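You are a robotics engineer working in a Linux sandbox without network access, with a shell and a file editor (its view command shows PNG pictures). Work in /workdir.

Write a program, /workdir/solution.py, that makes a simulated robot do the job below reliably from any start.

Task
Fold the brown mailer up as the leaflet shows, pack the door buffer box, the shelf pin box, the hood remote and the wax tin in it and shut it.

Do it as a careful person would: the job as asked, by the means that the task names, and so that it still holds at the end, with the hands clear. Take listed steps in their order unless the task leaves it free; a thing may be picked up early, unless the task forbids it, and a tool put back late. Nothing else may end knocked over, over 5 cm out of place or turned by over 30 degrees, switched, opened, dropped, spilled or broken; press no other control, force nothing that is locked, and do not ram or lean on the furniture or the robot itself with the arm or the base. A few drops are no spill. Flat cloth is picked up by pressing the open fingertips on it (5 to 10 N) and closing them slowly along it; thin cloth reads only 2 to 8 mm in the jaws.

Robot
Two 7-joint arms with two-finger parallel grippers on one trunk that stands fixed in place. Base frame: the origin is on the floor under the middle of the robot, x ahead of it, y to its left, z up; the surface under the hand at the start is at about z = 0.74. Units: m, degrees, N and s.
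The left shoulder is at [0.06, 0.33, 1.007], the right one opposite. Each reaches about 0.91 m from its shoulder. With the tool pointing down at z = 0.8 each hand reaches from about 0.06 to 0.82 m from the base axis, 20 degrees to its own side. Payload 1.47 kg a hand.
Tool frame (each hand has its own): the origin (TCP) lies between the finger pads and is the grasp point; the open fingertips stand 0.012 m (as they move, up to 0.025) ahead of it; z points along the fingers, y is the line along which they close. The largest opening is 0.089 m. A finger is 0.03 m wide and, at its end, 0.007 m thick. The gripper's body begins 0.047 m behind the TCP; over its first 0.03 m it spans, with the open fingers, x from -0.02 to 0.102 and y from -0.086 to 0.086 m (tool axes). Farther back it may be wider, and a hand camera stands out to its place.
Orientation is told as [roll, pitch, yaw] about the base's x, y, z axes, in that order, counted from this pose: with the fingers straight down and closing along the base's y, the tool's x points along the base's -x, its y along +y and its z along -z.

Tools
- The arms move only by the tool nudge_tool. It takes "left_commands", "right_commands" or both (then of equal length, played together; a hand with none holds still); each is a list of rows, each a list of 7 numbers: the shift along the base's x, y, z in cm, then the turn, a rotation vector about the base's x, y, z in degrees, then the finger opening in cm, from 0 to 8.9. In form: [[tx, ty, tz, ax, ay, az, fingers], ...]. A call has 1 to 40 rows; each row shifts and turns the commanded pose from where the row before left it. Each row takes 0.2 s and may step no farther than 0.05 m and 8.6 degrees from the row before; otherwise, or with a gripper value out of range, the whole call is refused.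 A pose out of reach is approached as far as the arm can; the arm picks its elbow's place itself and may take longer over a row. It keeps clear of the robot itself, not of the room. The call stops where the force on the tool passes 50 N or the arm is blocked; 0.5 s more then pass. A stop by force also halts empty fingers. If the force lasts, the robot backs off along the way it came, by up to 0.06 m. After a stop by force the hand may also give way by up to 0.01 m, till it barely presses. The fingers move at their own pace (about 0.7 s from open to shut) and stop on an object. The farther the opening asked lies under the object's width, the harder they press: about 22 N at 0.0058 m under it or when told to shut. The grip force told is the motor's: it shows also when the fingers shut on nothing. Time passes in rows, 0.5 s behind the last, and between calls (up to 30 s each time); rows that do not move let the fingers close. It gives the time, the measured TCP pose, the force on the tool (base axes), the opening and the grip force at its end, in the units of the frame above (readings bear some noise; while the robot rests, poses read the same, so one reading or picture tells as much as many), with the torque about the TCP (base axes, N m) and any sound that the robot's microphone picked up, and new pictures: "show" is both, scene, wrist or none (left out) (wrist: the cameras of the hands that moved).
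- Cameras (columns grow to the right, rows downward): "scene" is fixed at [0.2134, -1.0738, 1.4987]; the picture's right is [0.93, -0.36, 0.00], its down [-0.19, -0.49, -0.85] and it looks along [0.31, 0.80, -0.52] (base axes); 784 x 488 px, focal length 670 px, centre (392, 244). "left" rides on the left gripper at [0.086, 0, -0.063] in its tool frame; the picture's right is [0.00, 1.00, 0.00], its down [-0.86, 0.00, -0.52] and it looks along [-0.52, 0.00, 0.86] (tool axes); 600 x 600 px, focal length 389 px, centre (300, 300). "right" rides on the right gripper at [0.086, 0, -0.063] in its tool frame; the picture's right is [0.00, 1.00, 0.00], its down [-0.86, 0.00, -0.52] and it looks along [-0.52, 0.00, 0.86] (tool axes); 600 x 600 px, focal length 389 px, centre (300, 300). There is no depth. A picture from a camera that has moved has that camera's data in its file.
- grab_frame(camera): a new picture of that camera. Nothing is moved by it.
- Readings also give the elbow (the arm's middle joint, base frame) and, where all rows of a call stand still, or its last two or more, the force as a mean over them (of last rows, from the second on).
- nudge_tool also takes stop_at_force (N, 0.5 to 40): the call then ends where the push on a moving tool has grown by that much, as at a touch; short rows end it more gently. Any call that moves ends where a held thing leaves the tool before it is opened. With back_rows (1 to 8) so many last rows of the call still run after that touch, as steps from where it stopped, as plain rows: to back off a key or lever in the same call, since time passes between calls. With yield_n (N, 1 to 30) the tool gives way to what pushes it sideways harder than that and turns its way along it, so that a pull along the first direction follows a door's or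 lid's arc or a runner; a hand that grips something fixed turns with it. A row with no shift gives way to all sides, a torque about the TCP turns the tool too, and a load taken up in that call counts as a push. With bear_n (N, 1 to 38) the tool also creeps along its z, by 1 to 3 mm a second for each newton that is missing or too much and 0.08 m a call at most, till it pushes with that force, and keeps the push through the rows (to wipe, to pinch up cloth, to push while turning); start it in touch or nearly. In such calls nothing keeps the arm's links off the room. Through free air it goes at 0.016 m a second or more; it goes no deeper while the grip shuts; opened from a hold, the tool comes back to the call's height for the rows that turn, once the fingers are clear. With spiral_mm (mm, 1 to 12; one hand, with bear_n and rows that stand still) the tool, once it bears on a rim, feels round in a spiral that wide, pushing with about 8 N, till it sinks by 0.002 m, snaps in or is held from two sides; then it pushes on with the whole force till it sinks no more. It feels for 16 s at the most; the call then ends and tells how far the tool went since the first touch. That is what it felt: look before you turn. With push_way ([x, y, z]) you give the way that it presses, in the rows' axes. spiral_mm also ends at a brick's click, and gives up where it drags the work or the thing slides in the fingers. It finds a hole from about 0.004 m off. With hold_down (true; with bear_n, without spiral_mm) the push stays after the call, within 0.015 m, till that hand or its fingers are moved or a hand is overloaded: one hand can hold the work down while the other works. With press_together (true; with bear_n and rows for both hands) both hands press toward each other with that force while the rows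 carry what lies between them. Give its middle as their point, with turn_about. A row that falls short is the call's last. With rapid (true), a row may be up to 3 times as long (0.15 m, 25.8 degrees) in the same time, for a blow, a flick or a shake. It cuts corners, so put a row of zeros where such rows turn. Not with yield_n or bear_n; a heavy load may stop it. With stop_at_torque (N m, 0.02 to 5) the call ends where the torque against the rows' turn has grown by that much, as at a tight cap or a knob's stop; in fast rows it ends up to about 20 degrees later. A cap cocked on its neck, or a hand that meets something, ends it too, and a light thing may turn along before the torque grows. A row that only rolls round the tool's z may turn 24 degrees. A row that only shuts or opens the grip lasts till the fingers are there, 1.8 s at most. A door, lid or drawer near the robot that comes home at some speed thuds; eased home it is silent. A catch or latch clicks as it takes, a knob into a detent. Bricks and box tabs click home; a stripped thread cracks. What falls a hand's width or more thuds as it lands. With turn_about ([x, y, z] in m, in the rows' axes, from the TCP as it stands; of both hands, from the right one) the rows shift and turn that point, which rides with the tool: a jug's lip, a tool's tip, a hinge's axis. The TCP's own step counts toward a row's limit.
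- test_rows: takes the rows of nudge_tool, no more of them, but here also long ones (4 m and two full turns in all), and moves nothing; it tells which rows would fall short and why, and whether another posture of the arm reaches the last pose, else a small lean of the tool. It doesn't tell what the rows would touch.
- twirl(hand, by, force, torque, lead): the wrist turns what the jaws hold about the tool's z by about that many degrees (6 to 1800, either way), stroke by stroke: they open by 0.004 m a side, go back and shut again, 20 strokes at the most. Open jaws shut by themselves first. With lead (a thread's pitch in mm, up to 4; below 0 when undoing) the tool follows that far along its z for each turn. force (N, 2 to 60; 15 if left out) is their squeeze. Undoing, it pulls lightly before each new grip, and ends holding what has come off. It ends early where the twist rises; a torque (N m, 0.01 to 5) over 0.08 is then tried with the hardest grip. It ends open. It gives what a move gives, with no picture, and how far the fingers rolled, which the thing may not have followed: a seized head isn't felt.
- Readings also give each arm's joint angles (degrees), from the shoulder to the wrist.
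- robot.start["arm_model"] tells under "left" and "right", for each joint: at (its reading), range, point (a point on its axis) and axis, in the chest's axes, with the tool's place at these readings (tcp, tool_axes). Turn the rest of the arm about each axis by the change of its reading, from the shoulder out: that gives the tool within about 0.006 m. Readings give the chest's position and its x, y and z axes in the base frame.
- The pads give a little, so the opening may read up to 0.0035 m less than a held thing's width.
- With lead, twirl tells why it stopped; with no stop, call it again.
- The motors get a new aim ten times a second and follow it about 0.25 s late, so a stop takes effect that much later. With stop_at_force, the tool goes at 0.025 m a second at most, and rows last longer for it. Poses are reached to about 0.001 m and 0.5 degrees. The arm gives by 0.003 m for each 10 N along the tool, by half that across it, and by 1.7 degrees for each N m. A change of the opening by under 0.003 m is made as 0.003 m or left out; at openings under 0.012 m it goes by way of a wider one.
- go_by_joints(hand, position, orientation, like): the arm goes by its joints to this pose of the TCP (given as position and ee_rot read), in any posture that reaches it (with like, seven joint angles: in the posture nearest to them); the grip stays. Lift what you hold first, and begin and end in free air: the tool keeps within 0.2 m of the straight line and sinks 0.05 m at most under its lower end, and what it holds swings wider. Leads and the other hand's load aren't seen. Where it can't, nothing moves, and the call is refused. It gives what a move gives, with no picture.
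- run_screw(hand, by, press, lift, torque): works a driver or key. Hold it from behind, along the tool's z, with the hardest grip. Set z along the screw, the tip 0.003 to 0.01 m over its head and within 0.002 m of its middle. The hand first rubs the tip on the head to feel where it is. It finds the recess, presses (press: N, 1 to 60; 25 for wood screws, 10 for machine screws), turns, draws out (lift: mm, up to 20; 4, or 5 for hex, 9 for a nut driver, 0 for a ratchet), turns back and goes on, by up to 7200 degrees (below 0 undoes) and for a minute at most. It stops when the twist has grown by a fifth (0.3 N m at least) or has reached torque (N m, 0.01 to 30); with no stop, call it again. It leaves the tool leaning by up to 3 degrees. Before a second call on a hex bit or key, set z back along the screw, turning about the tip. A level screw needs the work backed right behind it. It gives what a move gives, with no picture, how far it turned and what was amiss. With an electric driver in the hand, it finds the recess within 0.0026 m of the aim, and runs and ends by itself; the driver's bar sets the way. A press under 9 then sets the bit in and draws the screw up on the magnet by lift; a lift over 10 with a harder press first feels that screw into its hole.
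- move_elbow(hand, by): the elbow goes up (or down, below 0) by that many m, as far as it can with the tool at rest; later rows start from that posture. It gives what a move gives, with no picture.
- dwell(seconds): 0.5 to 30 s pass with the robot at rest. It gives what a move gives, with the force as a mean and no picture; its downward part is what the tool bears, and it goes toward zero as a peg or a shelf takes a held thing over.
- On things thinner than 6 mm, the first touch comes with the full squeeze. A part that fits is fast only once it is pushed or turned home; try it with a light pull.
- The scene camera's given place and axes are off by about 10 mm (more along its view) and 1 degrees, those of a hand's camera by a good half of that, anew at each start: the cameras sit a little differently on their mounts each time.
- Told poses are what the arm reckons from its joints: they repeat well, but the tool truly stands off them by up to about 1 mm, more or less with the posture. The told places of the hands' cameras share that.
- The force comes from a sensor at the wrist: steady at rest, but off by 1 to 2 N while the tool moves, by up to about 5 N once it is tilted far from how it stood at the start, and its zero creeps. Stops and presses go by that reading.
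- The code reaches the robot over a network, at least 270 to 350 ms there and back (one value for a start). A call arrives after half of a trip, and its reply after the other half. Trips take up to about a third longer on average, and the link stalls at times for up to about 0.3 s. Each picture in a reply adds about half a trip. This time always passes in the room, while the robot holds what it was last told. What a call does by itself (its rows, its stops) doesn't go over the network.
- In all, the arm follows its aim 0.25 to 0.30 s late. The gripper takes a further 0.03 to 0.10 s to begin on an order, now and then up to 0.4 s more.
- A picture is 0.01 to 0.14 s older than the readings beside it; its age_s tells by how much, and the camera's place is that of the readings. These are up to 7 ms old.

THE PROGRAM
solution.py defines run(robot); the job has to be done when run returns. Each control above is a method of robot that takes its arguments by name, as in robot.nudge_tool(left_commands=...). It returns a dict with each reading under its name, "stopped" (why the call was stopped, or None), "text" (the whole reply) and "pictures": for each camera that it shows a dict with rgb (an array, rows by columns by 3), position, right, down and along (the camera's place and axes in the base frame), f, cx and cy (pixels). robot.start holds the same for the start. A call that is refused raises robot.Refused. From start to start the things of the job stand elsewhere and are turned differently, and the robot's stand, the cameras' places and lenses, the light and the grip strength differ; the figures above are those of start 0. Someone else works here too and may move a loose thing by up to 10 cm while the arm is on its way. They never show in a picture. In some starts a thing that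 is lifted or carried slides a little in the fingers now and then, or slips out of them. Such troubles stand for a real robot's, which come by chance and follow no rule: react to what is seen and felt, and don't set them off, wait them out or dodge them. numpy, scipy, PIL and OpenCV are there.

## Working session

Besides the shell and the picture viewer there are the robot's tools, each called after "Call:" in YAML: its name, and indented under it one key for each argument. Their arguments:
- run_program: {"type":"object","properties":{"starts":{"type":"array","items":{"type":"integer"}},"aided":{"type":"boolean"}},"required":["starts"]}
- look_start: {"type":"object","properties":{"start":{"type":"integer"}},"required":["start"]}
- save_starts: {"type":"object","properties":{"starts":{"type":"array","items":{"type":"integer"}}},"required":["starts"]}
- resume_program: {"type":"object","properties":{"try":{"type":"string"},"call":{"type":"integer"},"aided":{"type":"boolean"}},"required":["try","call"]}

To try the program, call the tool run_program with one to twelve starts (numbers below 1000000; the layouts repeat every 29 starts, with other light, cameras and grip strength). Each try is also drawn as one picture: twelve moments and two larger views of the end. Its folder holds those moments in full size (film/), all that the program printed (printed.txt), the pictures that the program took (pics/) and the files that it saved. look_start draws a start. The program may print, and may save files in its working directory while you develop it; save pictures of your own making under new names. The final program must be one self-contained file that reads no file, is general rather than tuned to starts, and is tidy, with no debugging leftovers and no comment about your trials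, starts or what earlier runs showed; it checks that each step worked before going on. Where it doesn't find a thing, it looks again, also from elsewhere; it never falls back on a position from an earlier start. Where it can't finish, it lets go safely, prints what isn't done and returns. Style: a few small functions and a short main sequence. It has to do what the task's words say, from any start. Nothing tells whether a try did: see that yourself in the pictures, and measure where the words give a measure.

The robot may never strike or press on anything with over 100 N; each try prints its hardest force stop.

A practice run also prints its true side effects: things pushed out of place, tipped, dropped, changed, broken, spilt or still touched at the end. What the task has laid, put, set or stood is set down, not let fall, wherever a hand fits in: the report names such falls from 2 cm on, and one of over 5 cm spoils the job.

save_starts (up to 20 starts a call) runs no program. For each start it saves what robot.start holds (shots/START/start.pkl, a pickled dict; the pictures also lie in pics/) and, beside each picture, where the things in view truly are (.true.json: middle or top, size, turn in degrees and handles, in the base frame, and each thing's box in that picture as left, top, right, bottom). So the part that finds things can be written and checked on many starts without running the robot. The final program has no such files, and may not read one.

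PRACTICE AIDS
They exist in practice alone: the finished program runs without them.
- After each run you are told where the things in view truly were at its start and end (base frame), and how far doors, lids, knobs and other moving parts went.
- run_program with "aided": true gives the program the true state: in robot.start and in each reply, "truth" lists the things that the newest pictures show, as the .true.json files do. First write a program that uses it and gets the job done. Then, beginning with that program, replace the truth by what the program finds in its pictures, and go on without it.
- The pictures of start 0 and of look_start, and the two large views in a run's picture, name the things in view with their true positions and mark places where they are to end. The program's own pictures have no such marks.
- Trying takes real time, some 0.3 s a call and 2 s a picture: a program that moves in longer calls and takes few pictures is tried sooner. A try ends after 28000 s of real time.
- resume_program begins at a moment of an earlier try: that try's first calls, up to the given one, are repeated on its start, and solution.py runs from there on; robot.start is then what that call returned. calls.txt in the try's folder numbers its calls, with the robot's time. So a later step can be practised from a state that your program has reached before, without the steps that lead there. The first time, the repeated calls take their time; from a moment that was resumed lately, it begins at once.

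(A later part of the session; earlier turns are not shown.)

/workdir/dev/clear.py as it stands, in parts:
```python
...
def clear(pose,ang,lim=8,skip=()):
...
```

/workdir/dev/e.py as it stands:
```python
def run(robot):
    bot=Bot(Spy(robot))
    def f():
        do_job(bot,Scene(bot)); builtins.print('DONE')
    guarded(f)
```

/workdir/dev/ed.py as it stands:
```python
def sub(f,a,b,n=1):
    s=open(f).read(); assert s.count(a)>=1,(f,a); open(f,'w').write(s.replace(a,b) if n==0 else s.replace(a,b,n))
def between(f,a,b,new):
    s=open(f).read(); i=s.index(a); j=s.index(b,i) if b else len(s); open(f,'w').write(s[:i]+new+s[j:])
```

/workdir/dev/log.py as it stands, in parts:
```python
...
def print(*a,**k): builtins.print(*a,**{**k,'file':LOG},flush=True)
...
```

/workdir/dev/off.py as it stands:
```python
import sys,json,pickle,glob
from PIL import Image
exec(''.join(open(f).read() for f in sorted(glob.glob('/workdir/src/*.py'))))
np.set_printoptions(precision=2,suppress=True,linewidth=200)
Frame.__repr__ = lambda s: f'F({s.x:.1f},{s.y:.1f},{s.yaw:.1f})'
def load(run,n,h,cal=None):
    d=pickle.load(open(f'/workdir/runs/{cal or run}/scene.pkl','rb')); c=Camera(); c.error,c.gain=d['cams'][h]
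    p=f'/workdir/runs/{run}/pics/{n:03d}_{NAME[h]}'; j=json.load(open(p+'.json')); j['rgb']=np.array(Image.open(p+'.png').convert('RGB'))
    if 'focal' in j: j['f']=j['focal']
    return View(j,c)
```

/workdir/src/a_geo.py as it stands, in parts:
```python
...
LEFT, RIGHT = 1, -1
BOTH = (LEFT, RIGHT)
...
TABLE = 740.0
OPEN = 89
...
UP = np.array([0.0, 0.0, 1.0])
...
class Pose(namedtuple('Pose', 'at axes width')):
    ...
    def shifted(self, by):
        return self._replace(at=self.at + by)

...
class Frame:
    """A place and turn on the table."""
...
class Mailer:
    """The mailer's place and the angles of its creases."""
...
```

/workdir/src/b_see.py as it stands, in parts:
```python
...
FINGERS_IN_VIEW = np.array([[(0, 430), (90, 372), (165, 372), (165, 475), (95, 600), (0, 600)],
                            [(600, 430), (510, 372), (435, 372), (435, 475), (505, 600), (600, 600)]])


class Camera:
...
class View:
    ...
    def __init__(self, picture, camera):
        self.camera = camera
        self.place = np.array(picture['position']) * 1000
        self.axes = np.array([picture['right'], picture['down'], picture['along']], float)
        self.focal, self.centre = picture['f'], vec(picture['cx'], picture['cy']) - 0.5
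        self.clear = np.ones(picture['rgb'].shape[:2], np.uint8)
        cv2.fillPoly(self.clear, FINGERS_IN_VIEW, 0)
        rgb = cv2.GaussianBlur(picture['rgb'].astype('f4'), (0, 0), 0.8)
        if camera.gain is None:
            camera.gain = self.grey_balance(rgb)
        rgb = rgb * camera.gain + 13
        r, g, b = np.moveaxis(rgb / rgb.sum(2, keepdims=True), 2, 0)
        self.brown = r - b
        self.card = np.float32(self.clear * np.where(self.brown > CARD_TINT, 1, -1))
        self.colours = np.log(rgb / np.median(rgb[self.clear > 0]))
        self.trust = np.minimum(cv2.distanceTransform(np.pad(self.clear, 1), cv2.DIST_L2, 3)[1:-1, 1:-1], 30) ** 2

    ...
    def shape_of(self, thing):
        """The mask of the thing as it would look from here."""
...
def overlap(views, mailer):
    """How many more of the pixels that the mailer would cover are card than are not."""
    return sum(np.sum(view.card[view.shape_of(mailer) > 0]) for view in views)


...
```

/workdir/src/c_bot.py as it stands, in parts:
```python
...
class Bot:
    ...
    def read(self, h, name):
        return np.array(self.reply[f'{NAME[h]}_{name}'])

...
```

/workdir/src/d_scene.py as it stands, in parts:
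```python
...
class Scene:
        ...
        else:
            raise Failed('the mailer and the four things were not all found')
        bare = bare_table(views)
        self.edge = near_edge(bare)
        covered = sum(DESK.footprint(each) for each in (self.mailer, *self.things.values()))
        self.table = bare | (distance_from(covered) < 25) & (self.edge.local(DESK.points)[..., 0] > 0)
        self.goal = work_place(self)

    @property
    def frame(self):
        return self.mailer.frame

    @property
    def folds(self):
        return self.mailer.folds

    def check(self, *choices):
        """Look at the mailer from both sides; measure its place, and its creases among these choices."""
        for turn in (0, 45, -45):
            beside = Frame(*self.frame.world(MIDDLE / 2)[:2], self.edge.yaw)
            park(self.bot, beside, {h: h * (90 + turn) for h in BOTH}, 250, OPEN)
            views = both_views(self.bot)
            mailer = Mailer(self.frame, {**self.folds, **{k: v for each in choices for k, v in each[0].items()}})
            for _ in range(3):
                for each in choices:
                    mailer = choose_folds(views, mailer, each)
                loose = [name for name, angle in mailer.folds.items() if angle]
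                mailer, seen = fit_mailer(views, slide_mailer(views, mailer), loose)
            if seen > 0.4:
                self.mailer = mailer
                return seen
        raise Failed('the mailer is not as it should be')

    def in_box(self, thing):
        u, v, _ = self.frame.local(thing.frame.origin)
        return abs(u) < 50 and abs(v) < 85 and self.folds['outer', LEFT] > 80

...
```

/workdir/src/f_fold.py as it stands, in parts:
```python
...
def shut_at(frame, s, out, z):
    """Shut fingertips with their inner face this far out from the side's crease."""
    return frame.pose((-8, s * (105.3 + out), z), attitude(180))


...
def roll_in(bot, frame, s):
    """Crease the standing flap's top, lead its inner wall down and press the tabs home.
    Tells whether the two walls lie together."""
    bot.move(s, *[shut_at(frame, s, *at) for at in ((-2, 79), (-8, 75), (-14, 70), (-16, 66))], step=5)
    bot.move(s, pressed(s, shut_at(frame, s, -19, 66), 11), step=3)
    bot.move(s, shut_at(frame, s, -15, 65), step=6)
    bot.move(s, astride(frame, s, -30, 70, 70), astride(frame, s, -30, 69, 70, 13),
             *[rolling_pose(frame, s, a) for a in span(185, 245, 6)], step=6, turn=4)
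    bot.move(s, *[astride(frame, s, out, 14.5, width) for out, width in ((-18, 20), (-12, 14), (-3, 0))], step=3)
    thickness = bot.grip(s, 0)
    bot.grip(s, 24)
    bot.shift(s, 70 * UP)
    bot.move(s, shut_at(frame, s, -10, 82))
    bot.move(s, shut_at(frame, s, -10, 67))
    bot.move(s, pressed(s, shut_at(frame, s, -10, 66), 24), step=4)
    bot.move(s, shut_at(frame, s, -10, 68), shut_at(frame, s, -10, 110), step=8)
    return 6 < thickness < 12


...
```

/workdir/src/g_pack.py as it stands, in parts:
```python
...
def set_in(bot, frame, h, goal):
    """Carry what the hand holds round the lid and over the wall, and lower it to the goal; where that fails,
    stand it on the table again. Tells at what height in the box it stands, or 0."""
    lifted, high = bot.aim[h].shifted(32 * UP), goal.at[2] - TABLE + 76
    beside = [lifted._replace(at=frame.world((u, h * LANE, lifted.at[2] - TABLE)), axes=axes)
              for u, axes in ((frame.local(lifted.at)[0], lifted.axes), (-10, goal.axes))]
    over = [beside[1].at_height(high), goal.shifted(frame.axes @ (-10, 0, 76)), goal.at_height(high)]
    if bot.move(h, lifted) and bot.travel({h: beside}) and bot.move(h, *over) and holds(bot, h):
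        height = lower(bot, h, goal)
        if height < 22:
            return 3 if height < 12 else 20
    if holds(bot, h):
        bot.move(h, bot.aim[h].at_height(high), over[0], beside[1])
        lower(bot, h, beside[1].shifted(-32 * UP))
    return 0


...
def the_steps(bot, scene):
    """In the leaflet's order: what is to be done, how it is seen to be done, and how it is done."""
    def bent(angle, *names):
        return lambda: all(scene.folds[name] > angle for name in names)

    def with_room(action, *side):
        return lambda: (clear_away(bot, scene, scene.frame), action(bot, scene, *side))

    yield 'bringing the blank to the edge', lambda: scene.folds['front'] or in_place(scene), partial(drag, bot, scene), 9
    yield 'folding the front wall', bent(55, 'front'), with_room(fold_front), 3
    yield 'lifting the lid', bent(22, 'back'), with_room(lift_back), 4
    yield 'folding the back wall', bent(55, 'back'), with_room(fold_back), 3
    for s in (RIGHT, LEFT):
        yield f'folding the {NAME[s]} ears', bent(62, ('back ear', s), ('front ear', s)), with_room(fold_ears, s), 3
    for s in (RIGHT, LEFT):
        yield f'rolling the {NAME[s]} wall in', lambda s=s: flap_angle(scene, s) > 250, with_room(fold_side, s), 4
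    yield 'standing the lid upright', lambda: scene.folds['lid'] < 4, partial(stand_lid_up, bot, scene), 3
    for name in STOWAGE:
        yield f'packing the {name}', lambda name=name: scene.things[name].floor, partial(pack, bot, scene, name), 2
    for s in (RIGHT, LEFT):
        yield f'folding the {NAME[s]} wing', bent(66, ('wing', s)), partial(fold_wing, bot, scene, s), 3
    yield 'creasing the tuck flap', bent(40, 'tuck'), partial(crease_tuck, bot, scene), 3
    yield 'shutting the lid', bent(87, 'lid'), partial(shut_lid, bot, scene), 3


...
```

```bash
cd /workdir; cat dev/mont.py | head -20; python3 - <<'E'
exec(open('/workdir/dev/off.py').read())
run='066_start91'
base={'front':90,'back':90,**{(n,s):89 for n in ('front ear','back ear','outer','top','inner') for s in BOTH}}
ims=[]
for nl,nr,F,tr in ((479,480,Frame(495.3,40.9,-0.7),{('wing',LEFT):82,('wing',RIGHT):85}),(496,497,Frame(495.5,42,-0.6),{('wing',LEFT):82,('wing',RIGHT):85,'tuck':50})):
    vs=[load(run,nl,LEFT),load(run,nr,RIGHT)]
    m=Mailer(F,{**base,**tr})
    k=('wing',LEFT) if 'tuck' not in tr else 'tuck'
    print([(a,int(overlap(vs,Mailer(F,{**m.folds,k:a})))) for a in range(0,150,10)])
    for v,n,h in zip(vs,(nl,nr),('left','right')):
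        im=np.array(Image.open(f'runs/{run}/pics/{n:03d}_{h}.png').convert('RGB'))
        cs,_=cv2.findContours(v.shape_of(m),cv2.RETR_LIST,cv2.CHAIN_APPROX_NONE); cv2.drawContours(im,cs,-1,(0,255,0),1)
        cs,_=cv2.findContours(np.uint8(v.card>0),cv2.RETR_LIST,cv2.CHAIN_APPROX_NONE); cv2.drawContours(im,cs,-1,(255,0,0),1)
        ims.append(im)
Image.fromarray(np.vstack([np.hstack(ims[:2]),np.hstack(ims[2:])])).save('/tmp/o.png')
E
```

```text
import sys
from PIL import Image, ImageDraw
# mont.py out ncols scale files...
out,n,k=sys.argv[1],int(sys.argv[2]),float(sys.argv[3]); fs=sys.argv[4:]
ims=[Image.open(f).convert('RGB') for f in fs]
ims=[im.resize((int(im.width*k),int(im.height*k)),Image.LANCZOS) for im in ims]
W=max(i.width for i in ims);H=max(i.height for i in ims)
M=Image.new('RGB',(W*n,H*((len(ims)+n-1)//n)))
for i,im in enumerate(ims):
    ImageDraw.Draw(im).text((3,3),fs[i].split('/')[-1][:-4],fill=(255,255,0)); M.paste(im,((i%n)*W,(i//n)*H))
M.save(out)
[(0, 40980), (10, 42563), (20, 43018), (30, 43158), (40, 43289), (50, 43433), (60, 43573), (70, 43679), (80, 43538), (90, 43410), (100, 43458), (110, 43634), (120, 43839), (130, 43937), (140, 43976)]
[(0, 40259), (10, 41122), (20, 41814), (30, 41871), (40, 41875), (50, 41875), (60, 41859), (70, 41630), (80, 41160), (90, 40524), (100, 40005), (110, 40341), (120, 40871), (130, 41345), (140, 41675)]
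```

View /tmp/o.png

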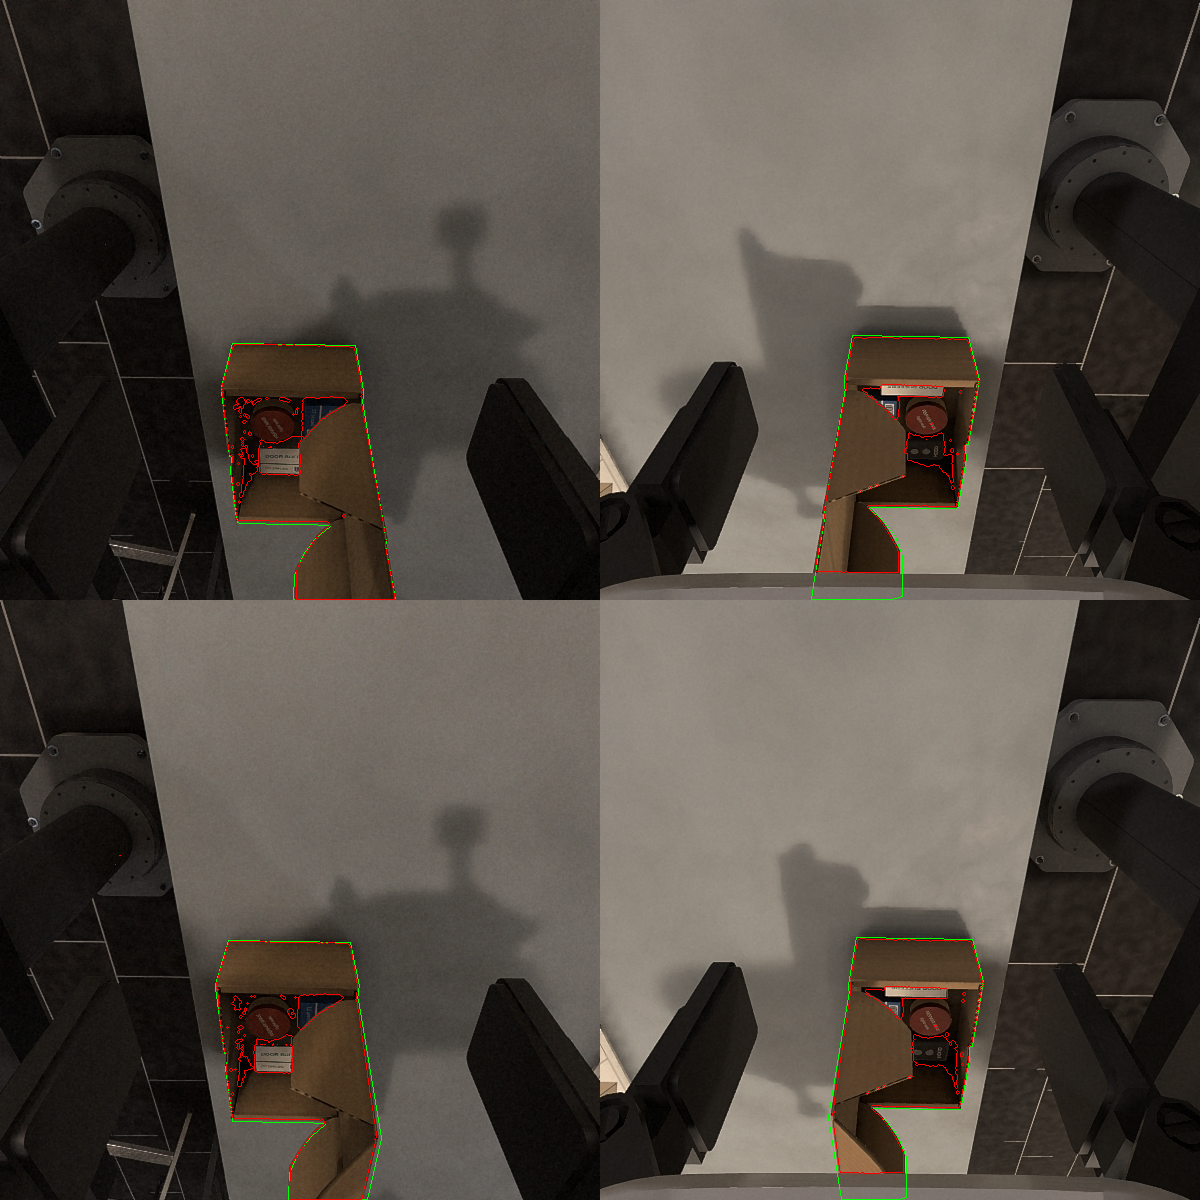

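```bash
cd /workdir; for r in runs/06[1-6]*; do for n in $(grep 'heard: click' $r/log.txt | grep -o '>[0-9]*' | tr -d '>'); do awk -v n=$n '$1==n' $r/trace.txt | sed 's/ q\[[^]]*\]//g' | grep -o '^[0-9]* t[0-9]* [a-z_]*\||[LR] \[[^]]*\] F\[[^]]*\]' | tr '\n' ' ' | sed 's/\.[0-9]*//g'; echo; done; done; python3 - <<'E'
exec(open('/workdir/dev/ed.py').read())
sub('/workdir/src/b_see.py',"""        cv2.fillPoly(self.clear, FINGERS_IN_VIEW, 0)
""","""        cv2.fillPoly(self.clear, FINGERS_IN_VIEW, 0)
        self.clear[BODY_IN_VIEW:] = 0
""")
sub('/workdir/src/b_see.py',"""(505, 600), (600, 600)]])
""","""(505, 600), (600, 600)]])
BODY_IN_VIEW = 560  # from this row on
""")
exec(open('/workdir/dev/off.py').read())
run='066_start91'
base={'front':90,'back':90,**{(n,s):89 for n in ('front ear','back ear','outer','top','inner') for s in BOTH}}
for nl,nr,F,tr in ((479,480,Frame(495.3,40.9,-0.7),{('wing',LEFT):82,('wing',RIGHT):85}),(496,497,Frame(495.5,42,-0.6),{('wing',LEFT):82,('wing',RIGHT):85,'tuck':50})):
    vs=[load(run,nl,LEFT),load(run,nr,RIGHT)]
    m=Mailer(F,{**base,**tr})
    k=('wing',LEFT) if 'tuck' not in tr else 'tuck'
    print([(a,int(overlap(vs,Mailer(F,{**m.folds,k:a})))) for a in range(0,150,10)])
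import glob
from PIL import Image
rows=[]
for f in sorted(glob.glob('/workdir/shots/*/pics/*_left.png')+glob.glob('/workdir/shots/*/pics/*_right.png')):
    im=np.array(Image.open(f).convert('RGB'))[520:600,280:320]; rows.append(im)
print(len(rows))
Image.fromarray(np.vstack([np.hstack(rows[i:i+29]) for i in range(0,len(rows)-28,29)])).save('/tmp/o.png')
E
```

```text
229 t593 roll_in |R [-8 -94 65] F[0 -0 41] 
276 t704 roll_in |L [-5 95 66] F[0 0 1] 
245 t581 roll_in |R [-6 -95 66] F[0 1 1] 
256 t604 roll_in |R [-6 -95 67] F[-0 -1 2] 
240 t560 roll_in |R [-8 -95 65] F[3 -0 46] 
254 t629 roll_in |R [-6 -96 66] F[0 0 1] 
224 t524 roll_in |R [-9 -94 65] F[-0 1 35] 
40 t626 roll_in |L [-7 96 66] F[-1 0 1] 
213 t533 roll_in |R [-8 -94 65] F[1 -0 43] 
255 t632 roll_in |L [-7 95 66] F[-1 0 2] 
269 t695 roll_in |R [-8 -95 66] F[-0 -0 2] 
330 t828 roll_in |L [-7 95 66] F[-0 -0 38] 
258 t618 roll_in |R [-8 -95 66] F[-0 0 1] 
301 t721 roll_in |L [-6 95 64] F[2 3 43] 
239 t559 roll_in |R [-7 -94 65] F[4 -1 46] 
281 t658 roll_in |L [-6 95 66] F[-0 0 1] 
268 t649 roll_in |R [-7 -95 65] F[0 0 35] 
327 t778 roll_in |L [-6 95 65] F[4 3 43] 
232 t562 roll_in |R [-5 -95 65] F[1 1 35] 
274 t661 roll_in |L [-9 96 66] F[0 0 1] 
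[(0, 37877), (10, 39599), (20, 40176), (30, 40430), (40, 40670), (50, 40892), (60, 41112), (70, 41322), (80, 41249), (90, 41103), (100, 41038), (110, 41037), (120, 41074), (130, 41013), (140, 40968)]
[(0, 39795), (10, 39951), (20, 40075), (30, 40079), (40, 40082), (50, 40082), (60, 40082), (70, 40068), (80, 39817), (90, 39248), (100, 38588), (110, 38633), (120, 39077), (130, 39552), (140, 39882)]
58
```

View /tmp/o.png

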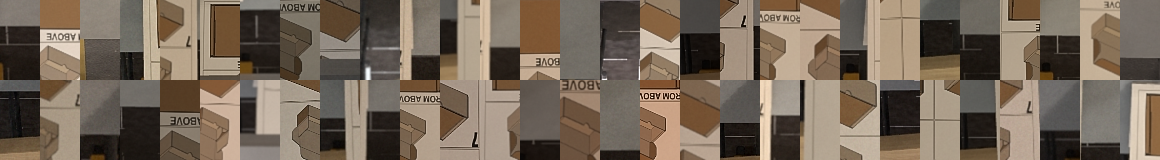

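```bash
cd /workdir; python3 - <<'E'
exec(open('/workdir/dev/ed.py').read())
sub('src/d_scene.py',"""        for turn in (0, 45, -45):
""","""        height = 340 if self.is_box else 250
        for turn in (0, 45, -45):
""")
sub('src/d_scene.py',"for h in BOTH}, 250, OPEN)","for h in BOTH}, height, OPEN)")
sub('src/d_scene.py',"""    def check(self""","""    @property
    def is_box(self):
        return self.folds['outer', LEFT] > 80

    def check(self""")
sub('src/d_scene.py',"abs(v) < 85 and self.folds['outer', LEFT] > 80","abs(v) < 85 and self.is_box")
sub('src/g_pack.py',"bent(87, 'lid')","bent(85, 'lid')")
sub('src/f_fold.py',"shut_at(frame, s, -10, 66), 24), step=4)","shut_at(frame, s, -10, 66), 22), step=4)")
sub('src/g_pack.py',"""    lifted, high = bot.aim[h].shifted(32 * UP), goal.at[2] - TABLE + 76""","""    lifted, high = bot.aim[h].shifted(32 * UP), goal.at[2] - TABLE + 76""")
E
dev/mk2.sh dev/log.py dev/e.py
```

```text
(no output)
```

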